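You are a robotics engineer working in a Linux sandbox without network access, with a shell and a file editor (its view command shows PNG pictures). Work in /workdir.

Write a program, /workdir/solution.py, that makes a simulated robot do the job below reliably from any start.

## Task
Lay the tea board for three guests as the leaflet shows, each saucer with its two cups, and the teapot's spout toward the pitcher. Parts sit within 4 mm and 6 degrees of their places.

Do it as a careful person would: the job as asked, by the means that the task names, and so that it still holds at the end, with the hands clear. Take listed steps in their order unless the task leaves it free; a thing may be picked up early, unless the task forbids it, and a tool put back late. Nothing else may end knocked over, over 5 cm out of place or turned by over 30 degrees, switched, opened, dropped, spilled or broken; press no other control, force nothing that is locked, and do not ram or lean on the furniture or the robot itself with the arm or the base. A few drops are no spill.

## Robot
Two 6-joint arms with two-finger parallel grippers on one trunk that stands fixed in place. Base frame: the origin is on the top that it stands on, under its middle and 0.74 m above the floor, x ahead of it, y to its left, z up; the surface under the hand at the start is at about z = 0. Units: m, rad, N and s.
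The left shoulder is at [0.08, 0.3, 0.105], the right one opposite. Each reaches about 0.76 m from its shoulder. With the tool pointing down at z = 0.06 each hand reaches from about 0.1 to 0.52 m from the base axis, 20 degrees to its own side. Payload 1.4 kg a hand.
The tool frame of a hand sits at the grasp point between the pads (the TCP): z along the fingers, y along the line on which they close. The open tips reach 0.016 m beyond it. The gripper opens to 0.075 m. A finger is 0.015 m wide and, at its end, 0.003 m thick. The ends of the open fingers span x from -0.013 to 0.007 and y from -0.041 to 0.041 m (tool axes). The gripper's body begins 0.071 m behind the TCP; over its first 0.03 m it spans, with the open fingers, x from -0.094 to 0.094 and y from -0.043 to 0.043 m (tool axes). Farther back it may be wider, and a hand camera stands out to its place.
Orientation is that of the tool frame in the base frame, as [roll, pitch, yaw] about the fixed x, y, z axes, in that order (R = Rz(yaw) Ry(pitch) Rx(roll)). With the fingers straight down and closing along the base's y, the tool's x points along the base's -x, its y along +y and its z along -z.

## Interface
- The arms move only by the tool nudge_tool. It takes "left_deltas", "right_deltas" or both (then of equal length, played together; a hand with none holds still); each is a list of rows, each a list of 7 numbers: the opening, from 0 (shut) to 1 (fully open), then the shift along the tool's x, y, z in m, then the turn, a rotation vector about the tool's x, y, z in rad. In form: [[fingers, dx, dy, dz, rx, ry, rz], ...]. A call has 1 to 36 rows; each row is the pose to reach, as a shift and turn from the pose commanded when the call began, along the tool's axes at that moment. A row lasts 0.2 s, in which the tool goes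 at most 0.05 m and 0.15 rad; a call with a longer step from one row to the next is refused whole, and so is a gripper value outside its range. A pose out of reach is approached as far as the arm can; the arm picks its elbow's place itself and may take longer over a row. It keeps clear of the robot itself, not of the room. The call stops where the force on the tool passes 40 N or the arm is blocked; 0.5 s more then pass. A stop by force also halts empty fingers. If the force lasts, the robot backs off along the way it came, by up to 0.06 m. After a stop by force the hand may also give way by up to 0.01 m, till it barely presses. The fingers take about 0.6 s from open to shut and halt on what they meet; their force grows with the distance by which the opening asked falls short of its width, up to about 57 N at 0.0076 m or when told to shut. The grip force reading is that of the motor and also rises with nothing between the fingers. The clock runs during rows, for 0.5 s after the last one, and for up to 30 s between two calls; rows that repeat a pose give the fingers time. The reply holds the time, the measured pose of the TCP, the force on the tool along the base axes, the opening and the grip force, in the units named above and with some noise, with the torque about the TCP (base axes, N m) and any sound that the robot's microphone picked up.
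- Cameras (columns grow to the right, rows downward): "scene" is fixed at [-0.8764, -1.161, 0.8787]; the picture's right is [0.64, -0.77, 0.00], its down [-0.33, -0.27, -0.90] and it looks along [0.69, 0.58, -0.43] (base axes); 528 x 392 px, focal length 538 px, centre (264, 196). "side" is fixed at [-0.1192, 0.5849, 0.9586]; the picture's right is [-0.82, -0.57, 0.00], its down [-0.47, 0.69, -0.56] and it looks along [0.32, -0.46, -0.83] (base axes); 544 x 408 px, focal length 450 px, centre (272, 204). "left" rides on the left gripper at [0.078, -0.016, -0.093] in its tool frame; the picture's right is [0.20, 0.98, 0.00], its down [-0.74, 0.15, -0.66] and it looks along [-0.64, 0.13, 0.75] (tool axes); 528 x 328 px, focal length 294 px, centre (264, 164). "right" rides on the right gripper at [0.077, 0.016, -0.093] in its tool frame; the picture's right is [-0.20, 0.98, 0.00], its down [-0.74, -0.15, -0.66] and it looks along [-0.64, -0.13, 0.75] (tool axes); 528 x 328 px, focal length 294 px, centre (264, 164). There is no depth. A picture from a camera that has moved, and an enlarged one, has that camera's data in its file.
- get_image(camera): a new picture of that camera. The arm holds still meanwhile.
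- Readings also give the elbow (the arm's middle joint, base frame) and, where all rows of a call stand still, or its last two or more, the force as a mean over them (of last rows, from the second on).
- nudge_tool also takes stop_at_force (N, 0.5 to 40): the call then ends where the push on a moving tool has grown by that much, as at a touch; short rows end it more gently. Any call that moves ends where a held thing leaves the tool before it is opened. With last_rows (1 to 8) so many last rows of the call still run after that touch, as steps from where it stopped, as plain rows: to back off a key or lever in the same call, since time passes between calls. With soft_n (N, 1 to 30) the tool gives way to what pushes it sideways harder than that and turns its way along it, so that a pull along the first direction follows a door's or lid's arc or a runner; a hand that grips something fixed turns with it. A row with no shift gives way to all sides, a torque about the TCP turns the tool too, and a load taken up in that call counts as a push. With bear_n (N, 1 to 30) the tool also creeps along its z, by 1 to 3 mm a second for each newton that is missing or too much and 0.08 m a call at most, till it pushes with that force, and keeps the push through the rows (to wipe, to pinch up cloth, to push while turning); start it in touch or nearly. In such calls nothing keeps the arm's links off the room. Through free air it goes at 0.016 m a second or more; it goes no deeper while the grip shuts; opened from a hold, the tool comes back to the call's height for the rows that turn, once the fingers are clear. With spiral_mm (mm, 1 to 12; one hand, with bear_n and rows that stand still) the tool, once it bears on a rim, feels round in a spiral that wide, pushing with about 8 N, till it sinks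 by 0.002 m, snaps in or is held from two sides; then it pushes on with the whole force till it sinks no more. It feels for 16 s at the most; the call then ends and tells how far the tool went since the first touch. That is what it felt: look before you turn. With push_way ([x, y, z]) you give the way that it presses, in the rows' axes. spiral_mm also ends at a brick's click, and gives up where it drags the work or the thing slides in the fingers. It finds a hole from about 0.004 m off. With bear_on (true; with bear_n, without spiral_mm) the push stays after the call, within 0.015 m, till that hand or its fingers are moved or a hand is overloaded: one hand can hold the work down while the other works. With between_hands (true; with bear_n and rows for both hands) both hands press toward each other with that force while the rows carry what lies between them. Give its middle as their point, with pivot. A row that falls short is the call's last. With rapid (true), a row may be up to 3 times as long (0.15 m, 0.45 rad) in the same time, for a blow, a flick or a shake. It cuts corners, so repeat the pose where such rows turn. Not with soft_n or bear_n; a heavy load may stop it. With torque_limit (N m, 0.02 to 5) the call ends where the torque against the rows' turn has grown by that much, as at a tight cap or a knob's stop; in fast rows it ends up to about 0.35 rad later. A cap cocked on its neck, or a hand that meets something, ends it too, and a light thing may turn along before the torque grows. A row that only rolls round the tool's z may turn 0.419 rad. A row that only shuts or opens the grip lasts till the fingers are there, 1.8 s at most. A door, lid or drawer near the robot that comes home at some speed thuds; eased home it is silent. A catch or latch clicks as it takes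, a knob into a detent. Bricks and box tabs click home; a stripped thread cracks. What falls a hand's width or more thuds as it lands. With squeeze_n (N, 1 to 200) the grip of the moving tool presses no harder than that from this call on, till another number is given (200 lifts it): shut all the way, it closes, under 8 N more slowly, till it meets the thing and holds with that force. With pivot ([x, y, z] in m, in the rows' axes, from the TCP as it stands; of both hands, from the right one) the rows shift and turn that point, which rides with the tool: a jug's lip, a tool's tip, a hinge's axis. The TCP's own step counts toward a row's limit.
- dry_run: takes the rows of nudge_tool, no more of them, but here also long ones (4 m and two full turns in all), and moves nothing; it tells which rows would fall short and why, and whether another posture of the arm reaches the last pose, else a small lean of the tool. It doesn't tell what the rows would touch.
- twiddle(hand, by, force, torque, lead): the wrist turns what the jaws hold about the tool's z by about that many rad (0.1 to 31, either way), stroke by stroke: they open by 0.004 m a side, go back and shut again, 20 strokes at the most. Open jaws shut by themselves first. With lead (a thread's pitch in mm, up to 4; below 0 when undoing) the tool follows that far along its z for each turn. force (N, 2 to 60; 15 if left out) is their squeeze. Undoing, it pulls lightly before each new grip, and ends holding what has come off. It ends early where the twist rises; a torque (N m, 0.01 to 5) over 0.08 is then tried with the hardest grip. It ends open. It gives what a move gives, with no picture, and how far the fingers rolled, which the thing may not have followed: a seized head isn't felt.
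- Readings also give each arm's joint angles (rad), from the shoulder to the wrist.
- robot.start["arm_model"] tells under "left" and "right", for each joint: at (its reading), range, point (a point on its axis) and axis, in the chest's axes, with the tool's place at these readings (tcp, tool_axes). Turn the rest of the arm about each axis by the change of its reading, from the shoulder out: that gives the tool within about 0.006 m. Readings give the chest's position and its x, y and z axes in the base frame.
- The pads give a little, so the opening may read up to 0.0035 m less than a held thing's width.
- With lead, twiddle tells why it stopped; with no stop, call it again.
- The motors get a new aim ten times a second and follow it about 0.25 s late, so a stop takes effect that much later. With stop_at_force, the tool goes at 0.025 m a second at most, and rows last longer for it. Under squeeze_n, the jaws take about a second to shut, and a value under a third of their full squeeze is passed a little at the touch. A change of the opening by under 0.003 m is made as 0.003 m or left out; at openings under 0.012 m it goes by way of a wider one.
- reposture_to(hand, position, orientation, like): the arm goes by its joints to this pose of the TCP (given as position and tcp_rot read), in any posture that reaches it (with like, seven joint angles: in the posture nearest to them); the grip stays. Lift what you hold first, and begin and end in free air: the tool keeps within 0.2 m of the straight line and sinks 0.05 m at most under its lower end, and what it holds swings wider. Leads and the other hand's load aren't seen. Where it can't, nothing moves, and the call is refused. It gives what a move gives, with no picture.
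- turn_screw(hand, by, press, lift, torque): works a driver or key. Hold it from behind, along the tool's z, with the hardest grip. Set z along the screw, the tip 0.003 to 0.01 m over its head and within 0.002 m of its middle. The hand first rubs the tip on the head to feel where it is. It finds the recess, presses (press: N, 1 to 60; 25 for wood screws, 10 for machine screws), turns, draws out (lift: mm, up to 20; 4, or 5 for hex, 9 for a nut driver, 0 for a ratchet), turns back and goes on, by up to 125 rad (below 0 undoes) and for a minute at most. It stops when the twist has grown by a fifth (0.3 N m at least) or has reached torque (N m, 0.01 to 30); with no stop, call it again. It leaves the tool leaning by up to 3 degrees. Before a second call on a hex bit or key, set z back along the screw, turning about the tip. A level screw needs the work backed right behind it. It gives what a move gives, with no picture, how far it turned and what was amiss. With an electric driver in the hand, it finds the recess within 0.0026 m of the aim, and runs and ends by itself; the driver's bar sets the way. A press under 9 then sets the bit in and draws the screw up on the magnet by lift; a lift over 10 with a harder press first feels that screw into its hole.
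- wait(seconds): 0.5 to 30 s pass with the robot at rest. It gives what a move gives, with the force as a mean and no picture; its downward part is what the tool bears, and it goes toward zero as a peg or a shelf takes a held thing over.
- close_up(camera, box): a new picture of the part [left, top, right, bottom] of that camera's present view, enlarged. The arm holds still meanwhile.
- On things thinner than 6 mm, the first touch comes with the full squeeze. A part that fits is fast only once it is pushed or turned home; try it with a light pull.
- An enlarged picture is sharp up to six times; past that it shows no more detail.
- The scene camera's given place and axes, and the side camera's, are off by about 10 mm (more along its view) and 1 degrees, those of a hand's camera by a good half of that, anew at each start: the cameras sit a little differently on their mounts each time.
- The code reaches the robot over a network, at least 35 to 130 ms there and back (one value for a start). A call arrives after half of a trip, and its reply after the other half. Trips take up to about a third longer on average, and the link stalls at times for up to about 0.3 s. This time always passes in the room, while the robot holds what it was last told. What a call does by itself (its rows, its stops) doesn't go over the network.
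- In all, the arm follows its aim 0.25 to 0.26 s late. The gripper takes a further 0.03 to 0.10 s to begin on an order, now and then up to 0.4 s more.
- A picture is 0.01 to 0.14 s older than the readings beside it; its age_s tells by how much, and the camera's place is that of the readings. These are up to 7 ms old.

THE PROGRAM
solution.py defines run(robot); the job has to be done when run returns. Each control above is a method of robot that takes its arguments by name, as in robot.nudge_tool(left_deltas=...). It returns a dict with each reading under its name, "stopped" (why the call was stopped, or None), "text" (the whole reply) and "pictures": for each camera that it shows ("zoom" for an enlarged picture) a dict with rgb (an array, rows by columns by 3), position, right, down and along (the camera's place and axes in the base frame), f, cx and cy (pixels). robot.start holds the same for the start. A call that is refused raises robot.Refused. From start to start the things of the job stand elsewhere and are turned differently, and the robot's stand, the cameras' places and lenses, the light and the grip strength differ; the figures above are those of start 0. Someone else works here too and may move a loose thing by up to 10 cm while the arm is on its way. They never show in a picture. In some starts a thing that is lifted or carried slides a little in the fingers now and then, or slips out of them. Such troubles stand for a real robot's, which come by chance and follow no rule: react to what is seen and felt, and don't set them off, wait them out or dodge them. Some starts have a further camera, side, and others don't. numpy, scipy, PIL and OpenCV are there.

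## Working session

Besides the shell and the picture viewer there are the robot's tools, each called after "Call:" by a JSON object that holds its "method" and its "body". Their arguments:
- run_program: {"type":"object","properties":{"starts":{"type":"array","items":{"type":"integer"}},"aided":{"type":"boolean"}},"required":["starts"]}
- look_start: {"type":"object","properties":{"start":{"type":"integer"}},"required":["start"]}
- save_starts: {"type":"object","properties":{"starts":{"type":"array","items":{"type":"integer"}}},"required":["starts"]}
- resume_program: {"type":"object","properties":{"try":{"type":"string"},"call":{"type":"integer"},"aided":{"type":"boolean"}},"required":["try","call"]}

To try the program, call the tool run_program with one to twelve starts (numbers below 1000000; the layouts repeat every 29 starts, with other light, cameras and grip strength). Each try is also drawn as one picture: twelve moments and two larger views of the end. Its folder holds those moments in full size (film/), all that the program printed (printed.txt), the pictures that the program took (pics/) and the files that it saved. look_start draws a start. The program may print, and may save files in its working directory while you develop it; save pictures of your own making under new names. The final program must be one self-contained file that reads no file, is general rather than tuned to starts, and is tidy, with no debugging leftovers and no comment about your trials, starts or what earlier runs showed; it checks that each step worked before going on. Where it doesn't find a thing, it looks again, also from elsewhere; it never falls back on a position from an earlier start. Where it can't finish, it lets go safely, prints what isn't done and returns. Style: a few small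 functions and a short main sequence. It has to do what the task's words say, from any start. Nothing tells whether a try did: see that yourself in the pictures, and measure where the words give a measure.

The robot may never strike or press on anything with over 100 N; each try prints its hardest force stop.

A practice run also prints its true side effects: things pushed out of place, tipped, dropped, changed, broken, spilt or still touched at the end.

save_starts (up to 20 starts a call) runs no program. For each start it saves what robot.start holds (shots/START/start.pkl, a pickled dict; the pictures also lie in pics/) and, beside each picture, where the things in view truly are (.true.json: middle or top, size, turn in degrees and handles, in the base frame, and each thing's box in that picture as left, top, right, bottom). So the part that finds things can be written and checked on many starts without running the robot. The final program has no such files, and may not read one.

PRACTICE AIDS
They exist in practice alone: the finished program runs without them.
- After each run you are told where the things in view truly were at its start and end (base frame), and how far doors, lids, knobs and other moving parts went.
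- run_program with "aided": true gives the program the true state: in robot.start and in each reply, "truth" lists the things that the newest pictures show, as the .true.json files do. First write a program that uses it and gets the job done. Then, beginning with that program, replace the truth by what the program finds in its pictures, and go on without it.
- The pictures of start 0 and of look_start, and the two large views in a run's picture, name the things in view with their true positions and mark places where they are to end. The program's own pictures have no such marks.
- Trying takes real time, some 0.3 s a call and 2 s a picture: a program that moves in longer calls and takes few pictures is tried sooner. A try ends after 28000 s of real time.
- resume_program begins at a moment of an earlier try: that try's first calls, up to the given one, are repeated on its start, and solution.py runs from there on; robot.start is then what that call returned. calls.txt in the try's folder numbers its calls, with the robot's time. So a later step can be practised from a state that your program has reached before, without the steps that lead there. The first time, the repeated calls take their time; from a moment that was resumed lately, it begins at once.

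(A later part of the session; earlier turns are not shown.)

```bash
cd /workdir/dev; cat src/p8_plan.py
```

```text
# ---------------------------------------------------------------- planning

SCAN = ([[(turn + 22) * DEG, 0, 0, 1.4, -0.7, -1.57] for turn in (85, 46, 7, -32, -70)]
        + [[(turn - 22) * DEG, 0, 0, 1.4, 0.7, 1.57] for turn in (-45, -9, 27, 63, 99)])
PARK = SCAN[-1]


class Relief:
    """The obstacles' heights over the table, widened by each of several margins."""
    CELL, CORNER, SIZE = 2.5 * MM, np.array([-0.4, -1.1]), np.array([560, 880])
    MARGINS = np.array([0.3, 1, 2, 3, 4, 6, 8])

    def __init__(self, solids):
        layers = []
        for cloud in (moved(pose, cloud) for shape, pose in solids for cloud in shape.clouds):
            cells = np.round((cloud[:, :2] - self.CORNER) / self.CELL * 16).astype(np.int32)
            levels = np.linspace(cloud[:, 2].min(), cloud[:, 2].max(), int(np.ptp(cloud[:, 2]) / (3 * MM)) + 2)
            layers += [(top, cv2.convexHull(cells[cloud[:, 2] >= level])) for level, top in zip(levels, levels[1:])]
        self.heights = np.zeros(self.SIZE[::-1], np.float32)
        for top, outline in sorted(layers, key=lambda layer: layer[0]):
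            cv2.fillConvexPoly(self.heights, outline, top, shift=4)
        discs = (np.hypot(*np.mgrid[-8:9, -8:9]) <= r + 0.3 for r in self.MARGINS)
        self.widened = np.dstack([cv2.dilate(self.heights, disc.astype(np.uint8)) for disc in discs])

    def cells(self, points):
        cells = np.clip(((points[..., :2] - self.CORNER) / self.CELL + 0.5).astype(int), 0, self.SIZE - 1)
        return cells[..., 1], cells[..., 0]

    def room(self, clouds, below, arm=None):
        """How far each cloud of points is to the side of whatever comes within `below` of its height."""
        clear = (clouds[..., 2:] - below > self.widened[self.cells(clouds)]).all(-2)
        if arm:
            parked = shift(0.06, -0.3 * arm.sign) @ spin(Z_AXIS, -arm.sign * PARK[0])
            clear &= PARKED_ARM.distance(moved(inv(parked), clouds[..., ::7, :])).min(-1)[..., None] > self.MARGINS * self.CELL
        return (clear * self.MARGINS).max(-1) * self.CELL


def ways_out(arm, posture):
    """Postures above a posture, and above and nearer to the arm's foot."""
    hand = arm.links(posture)[6]
    inward = arm.base[:2, 3] - hand[:2, 3]
    inward -= unit(inward) * min(np.linalg.norm(inward), 0.3)
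    up = np.maximum(np.arange(0.1, 0.33, 0.04) - hand[2, 3], 0.02)
    hands = [shift(*share * inward, up) @ hand for share in (0, 0.25, 1)] + [standoff(hand)[None]]
    folded = [[posture[0], -0.2, -0.2, 1.4, 0, posture[5]]]
    return np.clip(np.vstack([arm.joints(np.vstack(hands)), folded]), LIMITS[0] + 0.03, LIMITS[1] - 0.03)


def plan_route(world, arm, goal):
    """Postures that lead the arm and its load over everything to the goal posture."""
    relief, body = Relief(world.solids(but=arm.load)), arm.body(max(arm.gap, arm.opening * FULL_GAP))
    if arm.load:
        body = np.vstack([body, moved(arm.load.local, arm.load.shape.skin)])
    postures = np.vstack([arm.q, goal, ways_out(arm, arm.q), ways_out(arm, goal)])
    hands = arm.links(postures)[:, 6, :3, 3]
    costs = 0.15 + np.abs(postures - postures[:, None]).max(-1) + 2 * np.linalg.norm(hands - hands[:, None], axis=-1)

    def tolls(i, j):
        """What a leg costs for each margin from things and table that it doesn't keep; less is asked near the ends."""
        q = np.linspace(postures[i], postures[j], int(np.abs(postures[i] - postures[j]).max() / 0.04) + 4)
        cloud, away = arm.cloud(q, body), arm.links(q)[:, 6, :3, 3] - hands[:2, None]
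        for margin, toll in ((0.02, 2), (0.012, 4), (0.006, 8), (0.0025, 30)):
            margins = np.minimum(0.3 * np.linalg.norm(away, axis=-1).min(0), margin)
            floor = np.minimum(2 * np.linalg.norm(away[..., :2], axis=-1).min(0), 0.005 + 4 * margin) - 3 * MM
            room = np.minimum(relief.room(cloud, margins[:, None, None], arm), arm.headroom(q))
            tight = (room < margins - 2 * MM) | (cloud[..., 2].min(1) < floor)
            if not tight.any():
                return
            yield toll * (1 + tight.sum() / 10)

    checked = set()
    while True:
        route, onward = [0], dijkstra(costs, indices=1, return_predecessors=True)[1]
        while route[-1] != 1:
            route.append(onward[route[-1]])
        leg = next((leg for leg in zip(route, route[1:]) if leg not in checked), None)
        if leg is None:
            note("route", arm, route, tolls)
            return postures[route[1:]]
        checked |= {leg, leg[::-1]}
        costs[leg] = costs[leg[::-1]] = costs[leg] + sum(tolls(*leg))


def lookouts(world, arms, point):
    """Postures that have a point in a camera's picture, best in its middle, from different sides: (arm, posture)."""
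    relief, options = Relief(world.solids()), []
    turns, tilts = np.arange(0, 360, 20)[:, None] * DEG, np.arange(-20, 51, 10) * DEG
    aims = shift(*point) @ spin(Z_AXIS, turns) @ spin(Y_AXIS, np.pi - tilts)
    for arm, (right, down) in product(arms, ((0, 0), (-0.14, -0.06), (0.14, -0.06), (0, -0.1))):
        postures = arm.joints(aims @ shift(*-(arm.camera.local @ shift(right, down, 0.3))[:3, 3]))
        easy = (leeway(postures) > 0.05) & (arm.headroom(postures) > 0.012) & (arm.sign * postures[..., 0] > -1.2)
        for i, j in np.argwhere(easy):
            drawback = tilts[j] + 0.02 / leeway(postures[i, j]) + 10 * np.hypot(right, down)
            options.append((drawback, turns[i, 0], arm, postures[i, j]))
    chosen = []
    for _, turn, arm, posture in sorted(options, key=lambda option: option[0]):
        if all(np.cos(turn - other) < 0.7 for other in chosen):
            if relief.room(arm.cloud(posture, arm.body(FULL_GAP)), 0.03, arm) > 0.019:
                chosen.append(turn)
                yield arm, posture


def effort(arm, hands, gap, lift, relief, most=2000, below=0.5 * MM):
    """How awkward each of the hand's poses is, with its ways in and out; infinite where it can't be had."""
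    ways = np.stack([hands, standoff(hands, 0.4), standoff(hands), shift(z=lift) @ hands]).reshape(4, -1, 4, 4)
    near = np.flatnonzero(leeway(arm.joints(ways[0])) > 0.005)
    postures = arm.joints(ways[:, near])
    headroom = arm.headroom(postures).min(0)
    slack = leeway(postures).min(0) * (headroom > 0)
    tilt, across = np.arccos(-ways[0, near, 2, 2].clip(-1, 1)), np.maximum(-arm.sign * postures[0, :, 0] - 0.8, 0)
    strain = 0.02 / np.maximum(slack, 1e-9) + 0.4 * tilt ** 2 + across + 200 * np.maximum(0.012 - headroom, 0)
    for tried in arm.tried:
        strain += 0.8 * np.exp(-np.sum(((ways[0, near] - tried) / [0.6, 0.6, 0.6, 0.04]) ** 2, (1, 2)))
    cost, body = np.full(ways.shape[1], np.inf), arm.body(gap)
    for k in np.argsort(strain)[:min(most, np.sum(slack > 0.005))]:
        room = relief.room(arm.cloud(postures[:3, k], body), below, arm).min()
        cost[near[k]] = strain[k] + 2.5 * MM / room if room else np.inf
    return cost.reshape(hands.shape[:-2])


@dataclass
class Move:
    """An arm takes a thing at `pick` and sets it down, held at `grip`, on its seat or else at `spot`."""
    cost: float
    arm: Arm
    pick: np.ndarray
    level: np.ndarray
    grip: np.ndarray
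    spot: np.ndarray = None
    kind: Kind = None


def best_move(arm, picks, first, grips, last, spot=None):
    """The easiest move, from the efforts of the grips at both of its ends."""
    costs = first.min(0) + last.min(0)
    k = costs.argmin()
    i, j = first[:, k].argmin(), last[:, k].argmin()
    return Move(costs[k], arm, picks[i, k], grips[i % len(grips), k], grips[j, k], spot)


def room_at(thing, poses, relief):
    """How far the thing would be from everything else at each of these poses."""
    return relief.room(moved(poses, thinned(thing.shape.skin, 12 * MM)) * [1, 1, 0], -0.1 * MM)


def free_spots(world, thing, relief, attitude):
    """Poses, in random order, in which the thing can be set down on bare table, well away from its edges."""
    x, y, yaw = np.random.default_rng(0).uniform([0.12, -0.4, 0], [0.52, 0.4, 2 * np.pi], (3000, 3)).T
    spots = flat(x, y, 0, yaw) @ attitude
    return spots[(room_at(thing, spots, relief) > 0.014) & (np.abs(y - world.things["board"].pose[1, 3]) < 0.55)]


def nearest_spot(world, arm):
    """A spot on the table where an arm can easily set down what it holds."""
    thing, relief = arm.load, Relief(world.solids(but=arm.load))
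    rest, gap = thing.kind.rest, thing.kind.free_gap
    thing.turn(min(thing.kind.alike, key=lambda turn: (rest @ inv(thing.local @ turn))[2, 2]))
    lowest = moved(rest @ inv(thing.local), arm.body(gap))[:, 2].min()
    spots = shift(z=max(-lowest, 0)) @ free_spots(world, thing, relief, rest)
    costs = effort(arm, shift(z=4 * MM) @ spots @ inv(thing.local), gap, 0.02, relief, most=300)
    if not np.isfinite(costs).any():
        raise Failed(f"there is no room for the {thing.name}")
    return spots[np.argmin(costs + 2 * np.linalg.norm(spots[:, :3, 3] - thing.middle, axis=1))]


def surroundings(world, thing):
    """What the open hand keeps clear of as it takes a thing: the thing too, unless it may overhang the fingers."""
    overhangs = thing.toppled or thing.kind.stick and thing.parent
    itself = [] if overhangs else [(thing.shape, shift(z=2 * MM) @ thing.pose)]
    return Relief(world.solids(but=thing) + itself)


def snugness(arm, thing, grips):
    """How much more awkward than the best each grip is, by the room that the resting thing leaves the open hand."""
    rest, body = thing.kind.rest, arm.body(thing.kind.open_gap)
    room = Relief([(thing.shape, shift(z=2 * MM) @ rest)]).room(moved(rest @ grips, body), 0.5 * MM)
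    costs = 2.5 * MM / np.maximum(room, 1 * MM)
    return np.where(room > 1 * MM, costs - costs.min(), np.inf)


def plan_move(world, arms, thing, aside=False):
    """The move that takes the thing to its seat or, failing that, to a spot from where one does."""
    if thing.toppled:
        return plan_righting(world, arms, thing)
    kind, relief, around = thing.kind, Relief(world.solids(but=thing)), surroundings(world, thing)
    grips, _ = kind.grips()
    picks, drawbacks = kind.grips((0, -0.5, 0.5, -1, 1) if kind.lean else (0,))
    here = {arm: effort(arm, thing.pose @ picks, kind.open_gap, thing.way_up, around) + drawbacks for arm in arms}
    there = {arm: effort(arm, shift(z=kind.drop * MM) @ thing.target @ grips, kind.free_gap, 0.055, relief)
             for arm in arms}
    best = min((best_move(arm, picks, here[arm], grips, there[arm]) for arm in arms), key=lambda move: move.cost)
    best.cost = np.inf if aside else best.cost

    def leg(spot, ends):
        """The easiest move between a spot and the place where the grips have the efforts `ends`."""
        moves = []
        for arm in arms:
            some = np.argsort(ends[arm].min(0))[:min(12, np.isfinite(ends[arm].min(0)).sum())]
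            costs = effort(arm, spot @ grips[:, some], kind.free_gap, 0.02, relief, most=6)
            if np.isfinite(costs).any():
                moves.append(best_move(arm, picks[:, some], ends[arm][:, some], grips[:, some], costs, spot))
        return min(moves, key=lambda move: move.cost, default=None)

    later = {arm: there[arm] + snugness(arm, thing, grips[0]) for arm in arms}
    least = sum(min(costs.min() for costs in ends.values()) for ends in (here, later)) + 1.6
    for spot in free_spots(world, thing, relief, kind.rest)[:400] if best.cost > least else []:
        second = leg(spot, later)
        first = second and second.cost + 1 < best.cost and leg(spot, here)
        if first and first.cost + second.cost + 0.6 < best.cost:
            best, first.cost = first, first.cost + second.cost + 0.6
        if best.cost < least + 0.3:
            break
    note("plan", thing, here, there, best)
    return best


def attitudes(thing):
    """Poses in which a toppled thing is let go, with drawbacks: upright, turned so that it tips on, or as it lies."""
    angle, axes = np.arccos(thing.up[2]), [unit(np.cross(thing.up, [0, 0, 1]))]
    turns = [(angle, axes[0], 0, 0)]
    if angle > 160 * DEG and not thing.kind.stick:
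        axes = (spin(Z_AXIS, np.arange(0, 360, 30) * DEG) @ thing.pose)[:, :3, 0]
    tall = not thing.kind.stick and thing.shape.high[2] > 0.55 * thing.kind.width * MM
    if angle > 100 * DEG or not tall:
        turns += [(75 * DEG, axis, 0, 2) if tall else (0.6 * angle, axis, 0.018, 2) for axis in axes]
    for turn, axis, height, drawback in turns + [(0, axes[0], 0, 4)]:
        attitude = pose_of(np.r_[0, 0, 0, turn * axis]) @ shift(*-thing.middle) @ thing.pose
        attitude[2, 3] += height - moved(attitude, np.vstack(thing.shape.lumps))[:, 2].min()
        yield attitude, drawback + 50 * moved(attitude, thing.shape.middle[None])[0, 2]


def plan_righting(world, arms, thing):
    """The move that stands a toppled thing up, or gets it to where it can be stood up."""
    relief, moves = Relief(world.solids(but=thing)), [Move(np.inf, *[None] * 4)]
    clasps, body = list(thing.kind.clasps(thing.shape)), thinned(arms[0].body(FULL_GAP), 10 * MM)
    *turned, (unturned, _) = options = list(attitudes(thing))

    def over_table(attitude, grips):
        return grips[moved(attitude @ grips, body)[..., 2].min(-1) > 0]

    def ease_of_turning(spot):
        return min(effort(arm, spot @ turning, FULL_GAP, 0.02, relief, most=3).min(initial=np.inf) for arm in arms)

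    turning = np.vstack([over_table(attitude, over_table(unturned, grips)) for attitude, _ in turned for _, grips in clasps])
    for attitude, drawback in options:
        spots = free_spots(world, thing, relief, attitude)[:80]
        later = drawback + np.array([ease_of_turning(spot) if attitude is unturned else 0.0 for spot in spots])
        good = later < later.min(initial=np.inf) + 0.4
        spots, later = spots[good], later[good]
        for arm, (kind, grips) in product(arms, clasps):
            grips = over_table(attitude, grips)
            picks = effort(arm, thing.pose @ grips, kind.open_gap, thing.way_up, relief)
            picks += 3 * np.abs((thing.pose @ grips)[:, 2, 1])
            for k in np.argsort(picks)[:min(20, np.isfinite(picks).sum() * len(spots))]:
                costs = picks[k] + later + effort(arm, spots @ grips[k], kind.free_gap, 0.02, relief, most=4)
                moves.append(Move(costs.min(), arm, *[grips[k]] * 3, spots[costs.argmin()], kind))
    best = min(moves, key=lambda move: move.cost)
    note("righting", thing, best)
    return best


def plan_drag(world, arms, thing, move):
    """How fingertips, pressed onto a thing, drag it to where it is far easier to take: (arm, press, way), or None."""
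    kind, relief, best = thing.kind, Relief(world.solids(but=thing)), (np.inf, None)
    if thing.parent or thing.fallen or not kind.hollows:
        return None
    if move.cost < np.inf:
        best = effort(move.arm, thing.pose @ move.pick, kind.open_gap, 0.02, relief) - 1, None
    presses, grips = kind.presses(), kind.grips()[0]
    presses = presses[thing.shape.distance(moved(presses, thinned(arms[0].body(0), 4 * MM))).min(-1) > 0]
    at_start = {arm: effort(arm, thing.pose @ presses, 0, 0.02, relief) for arm in arms}
    for turn, far in product(np.arange(0, 360, 20) * DEG, (0.03, 0.06, 0.09)):
        way = shift(*np.outer([np.cos(turn), np.sin(turn)], np.linspace(0, far, 5))) @ thing.pose
        room = room_at(thing, way, relief)
        if room.min() < min(room[0], 0.005) or room[-1] < 0.007 or way[-1, 0, 3] < 0.12:
            continue
        taking = min(effort(arm, way[-1] @ grips, kind.open_gap, 0.02, relief, most=60).min() for arm in arms)
        for arm in arms:
            some = np.argsort(at_start[arm])[:20]
            costs = np.max([at_start[arm][some], *effort(arm, way[[2, 4], None] @ presses[some], 0, 0.02, relief)], 0)
            option = costs.min() + taking + 3 * far, (arm, presses[some[costs.argmin()]], way[-1] @ inv(way[0]))
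            best = min(best, option, key=lambda option: option[0])
    note("drag", thing, best)
    return best[1]
```

```bash
cd /workdir/dev; cat src/p9_job.py
```

```text
# ---------------------------------------------------------------- the job

AIM_TO_TAKE = np.array([2 * MM, 2 * MM, 2 * MM, 2 * DEG, 2 * DEG, 2 * DEG])
AIM_TO_PUT = np.array([0.9 * MM, 0.9 * MM, 2.5 * MM, 1 * DEG, 1 * DEG, 0.8 * DEG])
PATIENCE = 32
TRIES_TO_ENTER = np.array([(0, 0), (0, 0), (1, 1), (-1, -1), (1, -1), (-1, 1)]) * 1.5 * MM


def mirrored(arm, posture):
    return np.array(posture) * [arm.sign, 1, 1, 1, arm.sign, arm.sign]


class Job:
    """The steps of the job. One arm works at a time, while the other is parked."""

    def __init__(self, robot):
        self.robot, self.world = robot, World()
        self.arms = [Arm(robot, self.world.filter, side) for side in ("left", "right")]
        self.board, *self.parts = self.world.things.values()
        self.busy, self.cameras = None, []

    def travel(self, arm, posture):
        """Takes an arm to a posture, with the other one out of its way."""
        if self.busy not in (None, arm):
            self.park()
        self.busy = arm
        arm.follow(*plan_route(self.world, arm, posture))

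    def park(self):
        if self.busy:
            self.travel(self.busy, mirrored(self.busy, PARK))
        self.busy = None

    def look(self, arm, *watched, anew=False, closely=False):
        """Refines what is near by new pictures. Fails if a watched thing, or one on the table, is not there."""
        views = [arm.look()]
        if closely:
            views += [camera.close_up(watched[0].middle, 0.1, self.arms) for camera in self.cameras]
        seen = {thing: self.world.track(views, thing, anew and thing in watched)
                for thing in self.world.near(arm.pose[:3, 3], watched)}
        for thing in seen:
            missed = seen[thing] is False and not any(seen[other] for other in seen if other.parent is thing)
            if missed and thing.held:
                raise Failed(f"the {thing.name} has shifted in the fingers")
            if missed and (thing in watched or thing.parent is None):
                thing.lose()
                self.world.find([thing], views[:1], 0.45)
                if not arm.load or thing in watched:
                    raise Failed(f"the {thing.name} is not where it was")

    def survey(self):
        """Sweeps both cameras over the table and finds the board, the leaflet and the parts."""
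        world, views = self.world, []
        for arm in self.arms:
            world.check_fingers(arm)
            for posture in SCAN:
                arm.follow(mirrored(arm, posture))
                views.append(arm.look())
            arm.opening, arm.camera.table_hue = 1.0, table_hue(views[-len(SCAN):])
        world.find([self.board], views)
        if not self.board.known:
            self.search(self.board)
        world.find_leaflet(views)
        for least in (0.55, 0.25):
            world.find([part for part in self.parts if not part.known], views, least)

    def enlist_cameras(self):
        """Locates the room's cameras by the board. Those that show it well give a second sight of each seat."""
        for name in sorted(self.robot.start["pictures"].keys() & {"scene", "side"}):
            camera = Camera(self.world.filter, self.robot, name, np.r_[0.008, 0.008, 0.02, [0.8 * DEG] * 3])
            views = (camera.close_up(self.board.middle, reach, self.arms) for reach in (0.5, 0.2))
            if all(self.world.refine([view], self.board)[view][1] > 0.55 for view in views):
                self.cameras.append(camera)
        note("cameras", self.cameras)

    def views_of(self, point, sides):
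        """Pictures of a point from several sides, taken as they are asked for."""
        for arm, posture in islice(lookouts(self.world, self.arms, point), sides):
            self.travel(arm, posture)
            yield arm.look()

    def search(self, thing):
        """Looks for a thing from where it last was outward, and from three sides wherever there is a clue to it."""
        world, middle = self.world, self.board.pose[:3, 3]
        last = middle if thing.seen_at is None else thing.seen_at[:3, 3]
        sweep = [np.array([x, middle[1] + y, 0]) for y in np.arange(-0.6, 0.7, 0.2) for x in (0.1, 0.3, 0.5, 0.7)]
        sweep.sort(key=lambda point: np.linalg.norm(point - last))
        aims = [(last, 3, 0.08, [])] + [(point, 1, 0, []) for point in sweep] + [(point, 2, np.inf, []) for point in sweep]
        followed = []
        while aims and not thing.known:
            point, sides, reach, earlier = aims.pop(0)
            views = [*self.views_of(point * [1, 1, 0], sides), *earlier][:sides]
            if thing.support and thing.support.known and not is_apart(point, [thing.target[:3, 3]], min(reach, 0.1)):
                world.find_seated(thing, views)
            clues = world.clues(thing, views) if views and not thing.known else []
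            if near := [clue for clue in clues if not is_apart(clue, [point], reach)]:
                world.identify(thing, views, near)
            aims[:0] = [(clue, 3, 0.08, views) for clue in clues if is_apart(clue, followed + near, 0.05)]
            followed += clues
        if not thing.known:
            raise Missing(f"the {thing.name} is not to be seen")

    def approach(self, arm, thing, pose, gap):
        """Brings the hand to a pose on a thing, and looks at the thing twice on the way."""
        arm.opening = gap / FULL_GAP
        arm.tried.append(thing.pose @ pose)
        self.travel(arm, arm.joints(standoff(thing.pose @ pose)))
        self.look(arm, thing, anew=True)
        relief = surroundings(self.world, thing) if gap else Relief(self.world.solids(but=thing))
        off = length(step_of(inv(arm.pose) @ standoff(thing.pose @ pose)))
        if off > 0.7 or effort(arm, thing.pose @ pose, gap, thing.way_up, relief, below=-MM) == np.inf:
            raise Failed(f"the {thing.name} has to be taken in another way")
        if off > 0.15:
            arm.glide(standoff(thing.pose @ pose))
        try:
            arm.glide(standoff(thing.pose @ pose, 0.4))
            self.look(arm, thing)
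            arm.glide(thing.pose @ pose, 0.3)
            arm.creep(thing.pose @ pose, PINCH, AIM_TO_TAKE, 3)
            note("grasp", arm, thing, pose)
            if np.linalg.norm(arm.miss(thing.pose @ pose, PINCH)[:3]) > 4 * MM:
                raise Failed(f"the fingers can't get at the {thing.name}")
        except Failed:
            arm.withdraw()
            raise

    def take(self, thing, move):
        """Picks a thing up."""
        arm, kind, lift = move.arm, move.kind or thing.kind, thing.way_up
        self.approach(arm, thing, move.pick, kind.open_gap)
        arm.grip(0, kind.squeeze)
        if abs(arm.gap - (kind.width - 1) * MM) > 5 * MM:
            arm.grip(kind.open_gap)
            arm.withdraw()
            thing.lose()
            raise Failed(f"the fingers missed the {thing.name}")
        arm.load, arm.held_gap = thing, arm.gap
        thing.hold(arm.hand, move.level, move.grip)
        arm.glide(shift(z=lift) @ arm.pose)

    def drag(self, thing, arm, press, way):
        """Drags a thing over the table to where it can be taken."""
        self.approach(arm, thing, inv(thing.pose) @ shift(z=6 * MM) @ thing.pose @ press, 0)
        hand = shift(z=-3.5 * MM) @ thing.pose @ press
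        arm.glide(hand, 0.2)
        arm.glide(way @ hand, 0.25)
        arm.glide(shift(z=0.02) @ arm.pose)
        thing.local = way @ thing.local
        thing.lose()

    def put(self, arm):
        """Sets the held thing into its seat."""
        thing = arm.load
        rim, drop = thing.kind.depth * MM, thing.kind.drop * MM
        short_of = drop + min(rim / 2, 4 * MM)

        def hand(height, aside=(0, 0)):
            return shift(*aside, height) @ thing.target @ inv(thing.local)

        arm.tried.append(hand(drop))
        self.travel(arm, arm.joints(hand(rim + 0.015)))
        self.look(arm, thing, thing.support, anew=True, closely=True)
        relief = Relief(self.world.solids(but=thing))
        if effort(arm, hand(short_of), thing.kind.free_gap, 0, relief, below=-MM) == np.inf:
            raise Failed(f"the {thing.name} has slid too far in the fingers")
        if length(step_of(inv(arm.pose) @ hand(rim + 0.015))) > 1.5:
            self.travel(arm, arm.joints(hand(rim + 0.015)))
        for tries, aside in enumerate(TRIES_TO_ENTER):
            arm.glide(hand(rim + 0.004, aside))
            self.look(arm, thing, thing.support, closely=True)
            arm.creep(hand(rim + 0.003, aside), thing.local, AIM_TO_PUT, 5)
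            note("lower", arm, thing, hand(0))
            if arm.lower(hand(rim - 4.5 * MM, aside), thing.local, wriggle=True):
                for height in (*np.arange(rim - 0.01, drop + 0.003, -0.014), drop - 1 * MM):
                    if not arm.lower(shift(z=-arm.miss(hand(height), thing.local)[2]) @ arm.pose, thing.local):
                        break
            self.look(arm, thing, thing.support, closely=True)
            note("down", arm, thing, hand(drop))
            if thing.fits(1.2, drop) or tries and thing.fits(1.0, short_of):
                return self.let_go(arm, thing.support)
            arm.glide(shift(z=0.004 - arm.miss(hand(rim), thing.local)[2]) @ arm.pose)
        raise Failed(f"the {thing.name} does not go into its seat")

    def put_aside(self, arm, spot):
        """Sets the held thing down on the table."""
        thing = arm.load
        self.travel(arm, arm.joints(shift(z=0.02) @ spot @ inv(thing.local)))
        with suppress(Failed):
            self.look(arm, thing)
        arm.glide(shift(z=0.005) @ spot @ inv(thing.local))
        arm.glide(shift(z=-1 * MM) @ spot @ inv(thing.local), 0.2)
        self.let_go(arm, None)

    def let_go(self, arm, support):
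        """Opens the fingers, draws the hand back and looks at what it has set down."""
        thing, arm.load = arm.load, None
        arm.assume(arm.q)
        thing.release(support)
        arm.grip(max(thing.kind.free_gap, arm.held_gap + 12 * MM))
        arm.withdraw()
        self.look(arm, thing, anew=True, closely=bool(support))
        note("placed", arm, thing)

    def free_hand(self):
        """Sets down what a failed step has left in the hand, or takes a shut hand up."""
        arm = self.busy
        if arm and arm.load:
            self.put_aside(arm, nearest_spot(self.world, arm))
        elif arm and arm.opening == 0:
            arm.withdraw()
            arm.grip(FULL_GAP)

    def carry(self, thing, move):
        """Makes a move. What had toppled is then looked at afresh."""
        toppled = thing.toppled
        self.take(thing, move)
        if move.spot is None:
            return self.put(move.arm)
        try:
            self.put_aside(move.arm, move.spot)
        finally:
            if toppled and not thing.held:
                thing.lose()

    def advance(self, part, in_turn):
        """Does the next thing that brings a part nearer to its seat, where it goes only in its turn."""
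        world, arms = self.world, self.arms
        thing = world.top_of(part)
        move = plan_move(world, arms, thing, aside=thing is not part or not in_turn)
        if move.cost > 4.5 and (drag := plan_drag(world, arms, thing, move)):
            return self.drag(thing, *drag)
        if move.cost == np.inf:
            thing = world.neighbour(thing)
            move = plan_move(world, arms, thing, aside=True)
        if move.cost == np.inf:
            thing.lose()
            raise Failed(f"no hand can take the {thing.name}")
        self.carry(thing, move)

    def step(self):
        """Works on the first part that is not in place, or on one that has fallen."""
        self.free_hand()
        for thing in self.world.things.values():
            if not thing.known:
                self.search(thing)
        waiting = [part for part in self.parts if not part.placed]
        part = next((part for part in waiting if part.fallen), waiting[0])
        if not part.is_seated():
            self.advance(part, in_turn=part is waiting[0])
        part.placed = part.is_seated()

    def lay(self):
        """Brings the parts to their seats in order, and tries again where a step fails."""
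        best, setbacks, trouble = 0, 0, "a part does not sit right"
        while (done := sum(part.placed for part in self.parts)) < len(self.parts):
            if done > best:
                best, setbacks = done, 0
                for arm in self.arms:
                    arm.tried.clear()
            if (setbacks := setbacks + 1) > PATIENCE:
                raise Failed(f"gave up: {trouble}")
            try:
                self.step()
            except Missing:
                raise
            except Failed as failure:
                trouble = failure
                note("trouble", trouble)

    def overviews(self):
        """Pictures of both halves of the board, by the hands' cameras and by the room's."""
        halves = moved(self.board.pose, np.array([[0, 0.09, 0.04], [0, -0.09, 0.04]]))
        for half in halves:
            yield from self.views_of(half, 3)
        self.park()
        for camera, half in product(self.cameras, halves):
            yield camera.close_up(half, 0.13, self.arms)

    def inspect(self):
        """Looks over the laid board. A part is lost if most views show it out of its place."""
        votes = dict.fromkeys(self.parts, 0)
        for view in self.overviews():
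            self.world.track([view], self.board)
            for part in self.parts:
                part.placed = False
                seen = self.world.track([view], part)
                good = seen and part.is_seated(allowance=1.3)
                note("vote", part, seen, good)
                votes[part] += 0 if seen is None else 1 if good else -1
                if not part.is_seated():
                    part.bed()
                part.placed = True
        for part in self.parts:
            if votes[part] < 0:
                part.lose()
        note("inspected", self, votes)

    def finish(self):
        """Lets go of anything that is still held, takes the hands clear and tells what is left."""
        with suppress(Failed):
            self.free_hand()
        with suppress(Failed):
            if self.busy and self.busy.load:
                self.busy.glide(shift(z=-0.3) @ self.busy.pose, stop_at_force=12)
                self.let_go(self.busy, None)
        with suppress(Failed):
            self.park()
        left = [part.name for part in self.parts if not part.placed]
        print("Not in place: " + ", ".join(left) if left else "The tea board is laid.")


def run(robot):
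    job = Job(robot)
    try:
        job.survey()
        job.enlist_cameras()
        for _ in range(3):
            job.lay()
            job.inspect()
            if all(part.placed for part in job.parts):
                break
    except Exception as trouble:
        note("stopped")
        print("Stopped:", trouble)
    job.finish()
```

```bash
cd /workdir/dev; cat src/p6_world.py | head -330
```

```text
# ---------------------------------------------------------------- the things

@dataclass
class Kind:
    """How a part is held and seated (mm), and what looks alike in it."""
    width: float = 0      # between the fingers
    depth: float = 0      # how far it sinks into its seat
    holds: tuple = ()     # where the fingertips take it as it rests, best first: (along its length, height)
    lean: float = 0       # by how many degrees the fingers may be out of level as they take it
    sides: int = 24       # from how many sides it can be taken
    ways: int = 1         # in how many turns it looks and fits alike; 0 for any
    faces: int = 1        # how many turns can be mistaken for one another
    drop: float = 0       # how far above its seat it is let go
    stick: float = 0      # for what rests lying: how far its middle is from its foot
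    roll: int = 0         # for what rests lying: by how many quarter turns it has rolled over
    hollows: tuple = ()   # where fingertips can drag it: (along its length, height)
    waist: tuple = ()     # where else it can be taken when it has toppled: (width, height)
    squeeze: float = 20   # how hard it is held (N)

    @cached_property
    def rest(self):
        """Its pose when it rests on the table at the origin."""
        lying = shift(z=6 * MM) @ spin(Y_AXIS, -np.pi / 2) @ flat(0, 0, -self.stick * MM, self.roll * np.pi / 2)
        return lying if self.stick else np.eye(4)

    @cached_property
    def turns(self):
        """The turns that can be mistaken for one another, along its own axes."""
        return inv(self.rest) @ spin(Z_AXIS, np.linspace(0, 2 * np.pi, self.faces, endpoint=False)) @ self.rest

    @cached_property
    def alike(self):
        """The turns that make no difference."""
        return spin(Z_AXIS, np.linspace(0, 2 * np.pi, self.ways or 1, endpoint=False))

    @property
    def open_gap(self):
        return min((self.width + (11 if self.stick else 16)) * MM, FULL_GAP)

    @property
    def free_gap(self):
        return min((self.width + (24 if self.stick else 14)) * MM, FULL_GAP)

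    def grips(self, leans=(0,)):
        """The hand's poses on it and their drawbacks. Those in one column hold it alike."""
        tilt, turn = np.arange(-45, 71, 5) * DEG, np.linspace(0, 2 * np.pi, self.sides, endpoint=False)[:, None]
        slide, tips = np.transpose(self.holds)[..., None, None] * MM
        lean = np.reshape(leans, (-1, 1, 1, 1, 1)) * self.lean * DEG
        height = np.maximum(tips, 1.2 * MM + (self.open_gap / 2 + 3 * MM) * np.abs(np.sin(lean)))
        height = height + 6.7 * MM * np.cos(tilt) + 6 * MM * np.abs(np.sin(tilt))
        grips = flat(slide, 0, height, turn) @ spin(X_AXIS, lean) @ spin(Y_AXIS, np.pi - tilt) @ inv(PINCH)
        grips = self.alike[:, None, None, None] @ inv(self.rest) @ grips
        drawback = 10 * np.abs(slide - slide[0]) + 0.6 * (tips > tips[0]) + 4 * np.abs(lean)
        rows = len(leans) * (self.ways or self.sides)
        return grips.reshape(rows, -1, 4, 4), np.broadcast_to(drawback, grips.shape[:-2]).reshape(rows, -1)

    def clasps(self, shape):
        """The ways to take it along each of its axes when it has toppled: (its kind as taken that way, grips)."""
        around = spin(X_AXIS, [[0], [np.pi]]) @ spin(Y_AXIS, np.arange(0, 360, 10) * DEG) @ inv(PINCH)
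        turns = np.linspace(0, np.pi, self.sides // 2, endpoint=False)[:, None, None]
        (slide, tips), (length, _, tallness) = self.holds[0], (shape.high - shape.low) / MM
        ways = [(tallness, shift(*shape.middle) @ spin(X_AXIS, np.pi / 2) @ around)]
        for width, height in filter(None, ((self.width, tips + 5), self.waist)):
            across = inv(self.rest) @ flat(slide * MM, 0, height * MM, turns) @ around
            ways += [(width, across)] + [(length, spin(Z_AXIS, np.pi / 2) @ across)] * (self.sides == 2)
        for width, grips in ways:
            if width < 68:
                kind = replace(self, width=width, squeeze=40)
                fingers = np.vstack([finger_points(gap) for gap in ((width + 5) * MM, kind.open_gap)])
                yield kind, grips[shape.distance(moved(grips, fingers)).min(-1) > 0]

    def presses(self):
        """The poses of a shut hand whose tips are just over the floor of a hollow."""
        turn, lean, tilt = np.mgrid[0:360:15, -30:31:15, -30:61:10].reshape(3, -1, 1) * DEG
        x, floor = np.reshape(self.hollows, (-1, 2)).T * MM
        height = floor + 1 * MM + 5.5 * MM * np.abs(np.sin(tilt)) + 2.6 * MM * np.abs(np.sin(lean))
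        presses = flat(x, 0, height, turn) @ spin(X_AXIS, lean) @ spin(Y_AXIS, np.pi - tilt) @ inv(TIP)
        return (inv(self.rest) @ presses).reshape(-1, 4, 4)


FULL_GAP = 0.075
PINCH, TIP = shift(z=9 * MM), shift(0.6 * MM, 0, 15.7 * MM)
KINDS = {
    "board": Kind(faces=2),
    "pan": Kind(58, 17, ((0, 23), (25, 23)), lean=6, sides=2, ways=2, hollows=((0, 3.4),), waist=(58, 14), squeeze=40),
    "grate": Kind(58, 6, ((0, 8.3), (25, 8.3)), lean=5, sides=2, ways=2, hollows=((0, 13),), waist=(58, 8), squeeze=40),
    "teapot": Kind(52, 4.5, ((0, 51), (0, 54)), faces=6, waist=(43, -2)),
    "infuser": Kind(52, 38, ((0, 39), (0, 41)), ways=0, waist=(42.6, 20)),
    "lid": Kind(14, 7, ((0, 20), (0, 24)), ways=0, waist=(52, 8.5)),
    "pitcher": Kind(57, 5, ((0, 52), (0, 59)), faces=10, waist=(57, 32)),
    "strainer": Kind(58, 7, ((0, 11.5), (0, 13.5)), ways=0, hollows=((0, 3.3),), waist=(58, 9.5)),
    "block": Kind(30, 11, ((0, 35), (16, 35), (0, 43)), lean=14, sides=2, ways=2, waist=(30, 22), squeeze=45),
    "scoop": Kind(12, 40, ((24, 2.5), (7, 2.5), (33, 2.5), (-5, 2.5)), lean=16, sides=2, faces=2, drop=22, stick=69, hollows=((0, 12),)),
    "brush": Kind(12, 40, ((3, 2.5), (-14, 2.5)), lean=16, sides=2, ways=4, faces=2, drop=22, stick=48, hollows=((0, 12),)),
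    "saucer": Kind(50, 4.5, ((0, 7.5), (-22, 7.5), (22, 7.5)), lean=5, sides=2, faces=2,
                   hollows=((22, 9.2), (-27, 9.2)), waist=(50, 4), squeeze=40),
    "aroma cup": Kind(31, 5, ((0, 37), (0, 44)), lean=10, ways=0, waist=(31, 25)),
    "tasting cup": Kind(46, 5, ((0, 20), (0, 24)), ways=0, hollows=((0, 7),), waist=(45, 17)),
}
IN_FINGERS = np.array([1.2 * MM, 0.5 * MM, 1.2 * MM, 1.2 * DEG, 2.5 * DEG, 1.2 * DEG])
ON_TABLE = np.array([1.2 * MM, 1.2 * MM, 0, 0, 0, 2.5 * DEG])
ON_SEAT, FALLEN = spread(1 * MM, 1.2 * DEG), spread(1.2 * MM, 2.5 * DEG)
IN_SEAT = np.array([0.4 * MM, 0.4 * MM, 0.2 * MM, 0.2 * DEG, 0.2 * DEG, 1 * DEG])


class Thing(Frame):
    """A part with its pose, and the seat on another part where it belongs."""

    def __init__(self, filter, name, colour, support=None, seat=None):
        super().__init__(filter, np.eye(4), np.zeros(6))
        self.name, self.colour, self.support, self.seat = name, colour, support, seat
        model = next(key for key in SHAPES if name.endswith(key))
        self.shape, self.tinted, self.kind = SHAPES[model], TINTED.get(model, SHAPES[model]), KINDS[model]
        self.known = self.placed = self.held = self.fallen = False
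        self.seen_at = None

    @property
    def target(self):
        return self.support.pose @ self.seat

    @property
    def middle(self):
        return moved(self.pose, self.shape.middle[None])[0]

    @property
    def up(self):
        """Where the side points that is on top when it rests."""
        ups = (self.pose @ self.kind.alike @ inv(self.kind.rest))[:, :3, 2]
        return ups[ups[:, 2].argmax()]

    @property
    def toppled(self):
        return self.parent is None and self.up[2] < np.cos(25 * DEG)

    @property
    def way_up(self):
        """How far it has to rise to be clear of what it stands on or in."""
        return 0.015 + (self.kind.depth * MM if self.parent else 0.02 * self.fallen)

    def fits(self, allowance=1.0, height=0.0):
        """Whether it is in its seat, or that high over it."""
        miss = np.abs(step_of(inv(self.target @ shift(z=height)) @ self.pose))
        lifted = miss[2] + miss[3:5] @ self.shape.foot[::-1]
        errors = np.hypot(*miss[:2]), lifted, np.hypot(*miss[3:5]), miss[5] * (self.kind.ways > 0)
        return (errors < allowance * spread(2.8 * MM, 3.5 * DEG)[1:5]).all()

    def is_seated(self, allowance=1.0):
        return self.known and self.parent is self.support and self.fits(allowance)

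    def play(self):
        """The covariance of a small chance shift, as far as what bears it lets it go."""
        if self.held:
            return about(inv(self.local) @ PINCH, IN_FINGERS)
        if self.parent:
            return about(np.eye(4), IN_SEAT if self.placed else ON_SEAT)
        if self.fallen:
            return about(shift(*self.shape.middle), FALLEN * np.r_[[1] * 5, self.kind.ways > 0])
        return about(inv(self.kind.rest), ON_TABLE * np.r_[[1] * 5, self.kind.ways > 0])

    def turn(self, turn):
        """Takes it to be turned another way."""
        self.local = self.local @ turn
        self.filter.replace(self.span, adjoint(inv(turn)) @ np.eye(len(self.filter.cov))[self.span])

    def hold(self, hand, level, grip):
        """Fixes it to a hand that has taken it near the grip `level`, which is like `grip`, and has squared it."""
        miss = step_of(inv(self.pose @ level @ PINCH) @ hand.pose @ PINCH) * [1, 0, 1, 0, 1, 0]
        self.parent, self.local = hand, PINCH @ inv(grip @ PINCH @ pose_of(miss))
        self.held, self.placed, self.fallen = True, False, False
        self.filter.reset(self.span, self.play())

    def release(self, support):
        """Leaves it on its support, or else on the table."""
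        pose, self.held = self.pose, False
        if support:
            self.bed()
        elif self.lie_at(pose, FALLEN).up[2] > np.cos(10 * DEG):
            self.rest_at(pose, ON_TABLE)

    def rest_at(self, pose, sigma):
        """Takes it to rest on the table, near a pose."""
        spot = max(pose @ self.kind.alike @ inv(self.kind.rest), key=lambda spot: spot[2, 2].round(3))
        self.parent, self.local, self.fallen = None, flat(*spot[:2, 3], 0, heading(spot)) @ self.kind.rest, False
        sigma = sigma * np.r_[[1] * 5, self.kind.ways > 0] + spread(0.2 * MM, 0.002)
        self.filter.reset(self.span, about(inv(self.kind.rest), sigma))
        return self

    def lie_at(self, pose, sigma):
        """Takes it to have fallen, and to lie on anything, near a pose."""
        self.parent, self.local, self.fallen = None, pose, True
        if self.kind.stick:
            self.kind = replace(self.kind, roll=round(np.arctan2(-pose[2, 1], pose[2, 0]) / (np.pi / 2)))
        self.filter.reset(self.span, about(inv(pose) @ shift(*self.middle), sigma))
        return self

    def bed(self):
        """Takes it to lie in its seat; a round seat leaves it its turn."""
        turn = heading(inv(self.target) @ self.pose) * (self.kind.sides > 2)
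        self.parent, self.local = self.support, self.seat @ spin(Z_AXIS, turn)
        self.filter.reset(self.span, about(np.eye(4), 1.6 * IN_SEAT))

    def lose(self):
        self.seen_at = self.local = self.pose
        self.parent, self.known, self.placed, self.held = None, False, False, False


def table_setting(filter):
    """The board and its parts, in the leaflet's order."""
    things = {"board": Thing(filter, "board", RED)}

    def add(name, colour, support, x=0.0, y=0.0, z=0.0, yaw=0.0):
        things[name] = Thing(filter, name, colour, things[support], flat(x * MM, y * MM, z * MM, yaw * DEG))

    add("pan", GREY, "board", 42, 25, 8, -90)
    add("grate", YELLOW, "pan", z=23.7)
    add("teapot", RED, "grate", z=13)
    add("infuser", GREY, "teapot", z=22.8)
    add("lid", RED, "infuser", z=41)
    add("pitcher", YELLOW, "board", 42, -118, 20, 90)
    add("strainer", RED, "pitcher", z=58.8)
    add("block", RED, "board", 42, 140, 14)
    add("scoop", YELLOW, "block", 18, z=10, yaw=180)
    add("brush", YELLOW, "block", -18, z=10)
    guests = (("green", GREEN, 113), ("white", GREY, 0), ("blue", BLUE, -113))
    for guest, colour, y in guests:
        add(f"{guest} saucer", colour, "board", -60, y, 20.5, -90)
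    for cup, x in (("aroma cup", -27), ("tasting cup", 22)):
        for guest, colour, _ in guests:
            add(f"{guest} {cup}", colour, f"{guest} saucer", x, z=9.2)
    return things


# ---------------------------------------------------------------- seeing

CELL = 5 * MM
GROUND = np.mgrid[-0.2:0.9:CELL, -1:1:CELL, 0:1].T[0]
ANYWHERE = np.array([0.1, 0.1, 0, 0, 0, 1.0])
GUESSED = np.array([7 * MM, 7 * MM, 0, 0, 0, 0.2])
TUMBLED = np.array([6 * MM, 6 * MM, 10 * MM, 0.25, 0.25, 0.25])
TUMBLES = np.array([[spin(Z_AXIS, yaw * DEG) @ spin(Y_AXIS, tilt * DEG) @ spin(Z_AXIS, roll * DEG) for roll in (0, 90, 180, 270)]
                    for tilt in (0, 55, 90, 125, 180) for yaw in range(0, 360 if tilt % 180 else 90, 30)])
BLOCK_TOP = np.array([(-18, 0, 50), (0, 0, 50), (18, 0, 50)]) * MM
ASTRAY = np.diag(spread(2.5 * MM, 0.5 * DEG) ** 2)


def footprint(shape, pose, cell, size):
    """The shape from above, in a square picture centred on the origin."""
    mask = np.zeros((size, size), np.uint8)
    for lump in shape.lumps:
        corners = np.round((moved(pose, lump)[:, :2] / cell + size // 2) * 16).astype(np.int32)
        cv2.fillConvexPoly(mask, cv2.convexHull(corners), 1, shift=4)
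    return mask


def is_apart(point, others, distance):
    return all(np.linalg.norm((point - other)[:2]) > distance for other in others)


def overlong(mask, thing):
    """The patches of a mask on the ground's grid that are too long to be the thing."""
    _, blobs, sizes, _ = cv2.connectedComponentsWithStats(mask.astype(np.uint8))
    return mask & (np.hypot(*sizes.T[2:4]) * CELL > 2.6 * thing.shape.radius + 0.06)[blobs]


def holes_show(view, thing):
    """A bonus if the view shows the block's holes dark where they should be, a penalty if it doesn't."""
    pose = view.room @ thing.pose
    mouths = moved(pose, BLOCK_TOP)
    if thing.shape is not SHAPES["block"] or unit(mouths[1]) @ pose[:3, 2] > -0.25 or not view.contains(mouths).all():
        return 0.0
    columns, rows = np.round(view.pixels(mouths)).astype(int).T
    first, between, second = tones(view.rgb)[rows, columns, 0]
    return 0.1 if between - max(first, second) > 0.15 else -0.4


def rim_hits(view, shape, pose, turns, screens):
    """For each turn of the pitcher, how many points of its rim would lie on edges, on the side where its lip is expected."""
    shares, counts, patch = [], [], Patch(view, np.clip(view.pixels(moved(pose, shape.skin)), 0, view.size), 20)
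    for turn in turns:
        points, tangents = view.edges(shape, pose @ turn, screens)
        x, y, z = moved(turn, points).T
        rim = (np.abs(np.arctan2(y, x)) < 1) & (z > 55 * MM)
        if rim.sum() < 6:
            return 0
        offset, clear = patch.match(*view.linearise(pose @ turn, points[rim], tangents[rim])[:2], 1.2)
        shares.append(np.mean(np.minimum(2 * clear, 1) * np.exp(-offset ** 2)))
        counts.append(rim.sum())
    return np.multiply(shares, np.mean(counts))


def from_above(view, image, level, beyond):
    """A picture of the view's size, laid onto the ground's grid at a height."""
    points = moved(view.room, GROUND + [0, 0, level])
    at = np.where(view.contains(points)[..., None], view.pixels(points), -9).astype(np.float32)
    return cv2.remap(image.astype(np.float32), at, None, cv2.INTER_LINEAR, borderValue=beyond)


class World:
    """What is known of the things, and how pictures add to it."""

    def __init__(self):
        self.filter = Filter()
        self.things = table_setting(self.filter)
        self.fixtures = [(FOOT, shift(0.06, y)) for y in (-0.3, 0.3)] + [(POLE, np.eye(4))]

    def known(self, but=None):
        return [thing for thing in self.things.values() if thing.known and thing is not but]

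    def solids(self, but=None):
        return self.fixtures + [(thing.shape, thing.pose) for thing in self.known(but)]

    def near(self, point, also):
        """The things worth a look from a point, the largest first."""
        ranges = {thing: np.linalg.norm(thing.middle - point) - thing.shape.radius for thing in self.known()}
        near = [thing for thing in sorted(ranges, key=ranges.get)[:7] if ranges[thing] < 0.2]
        return sorted((thing for thing in ranges if thing in near or thing in also), key=lambda t: -t.shape.radius)

    def top_of(self, thing):
        """The thing itself if nothing stands on it, else what has to come off first."""
        return next((self.top_of(other) for other in self.known() if other.parent is thing), thing)

    def neighbour(self, thing):
        """What has to go first to make room round a thing; parts in their seats go only for one that has fallen."""
        points = moved(thing.pose, thing.shape.skin)
        gaps = {other: other.shape.distance(moved(inv(other.pose), points)).min() for other in self.known(but=thing)
                if other.support and (thing.fallen or not other.placed)}
        return next((self.top_of(other) for other in sorted(gaps, key=gaps.get) if gaps[other] < 0.05), thing)

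    def screens(self, view, thing):
        """Whatever else may hide the thing, in the camera's frame."""
```

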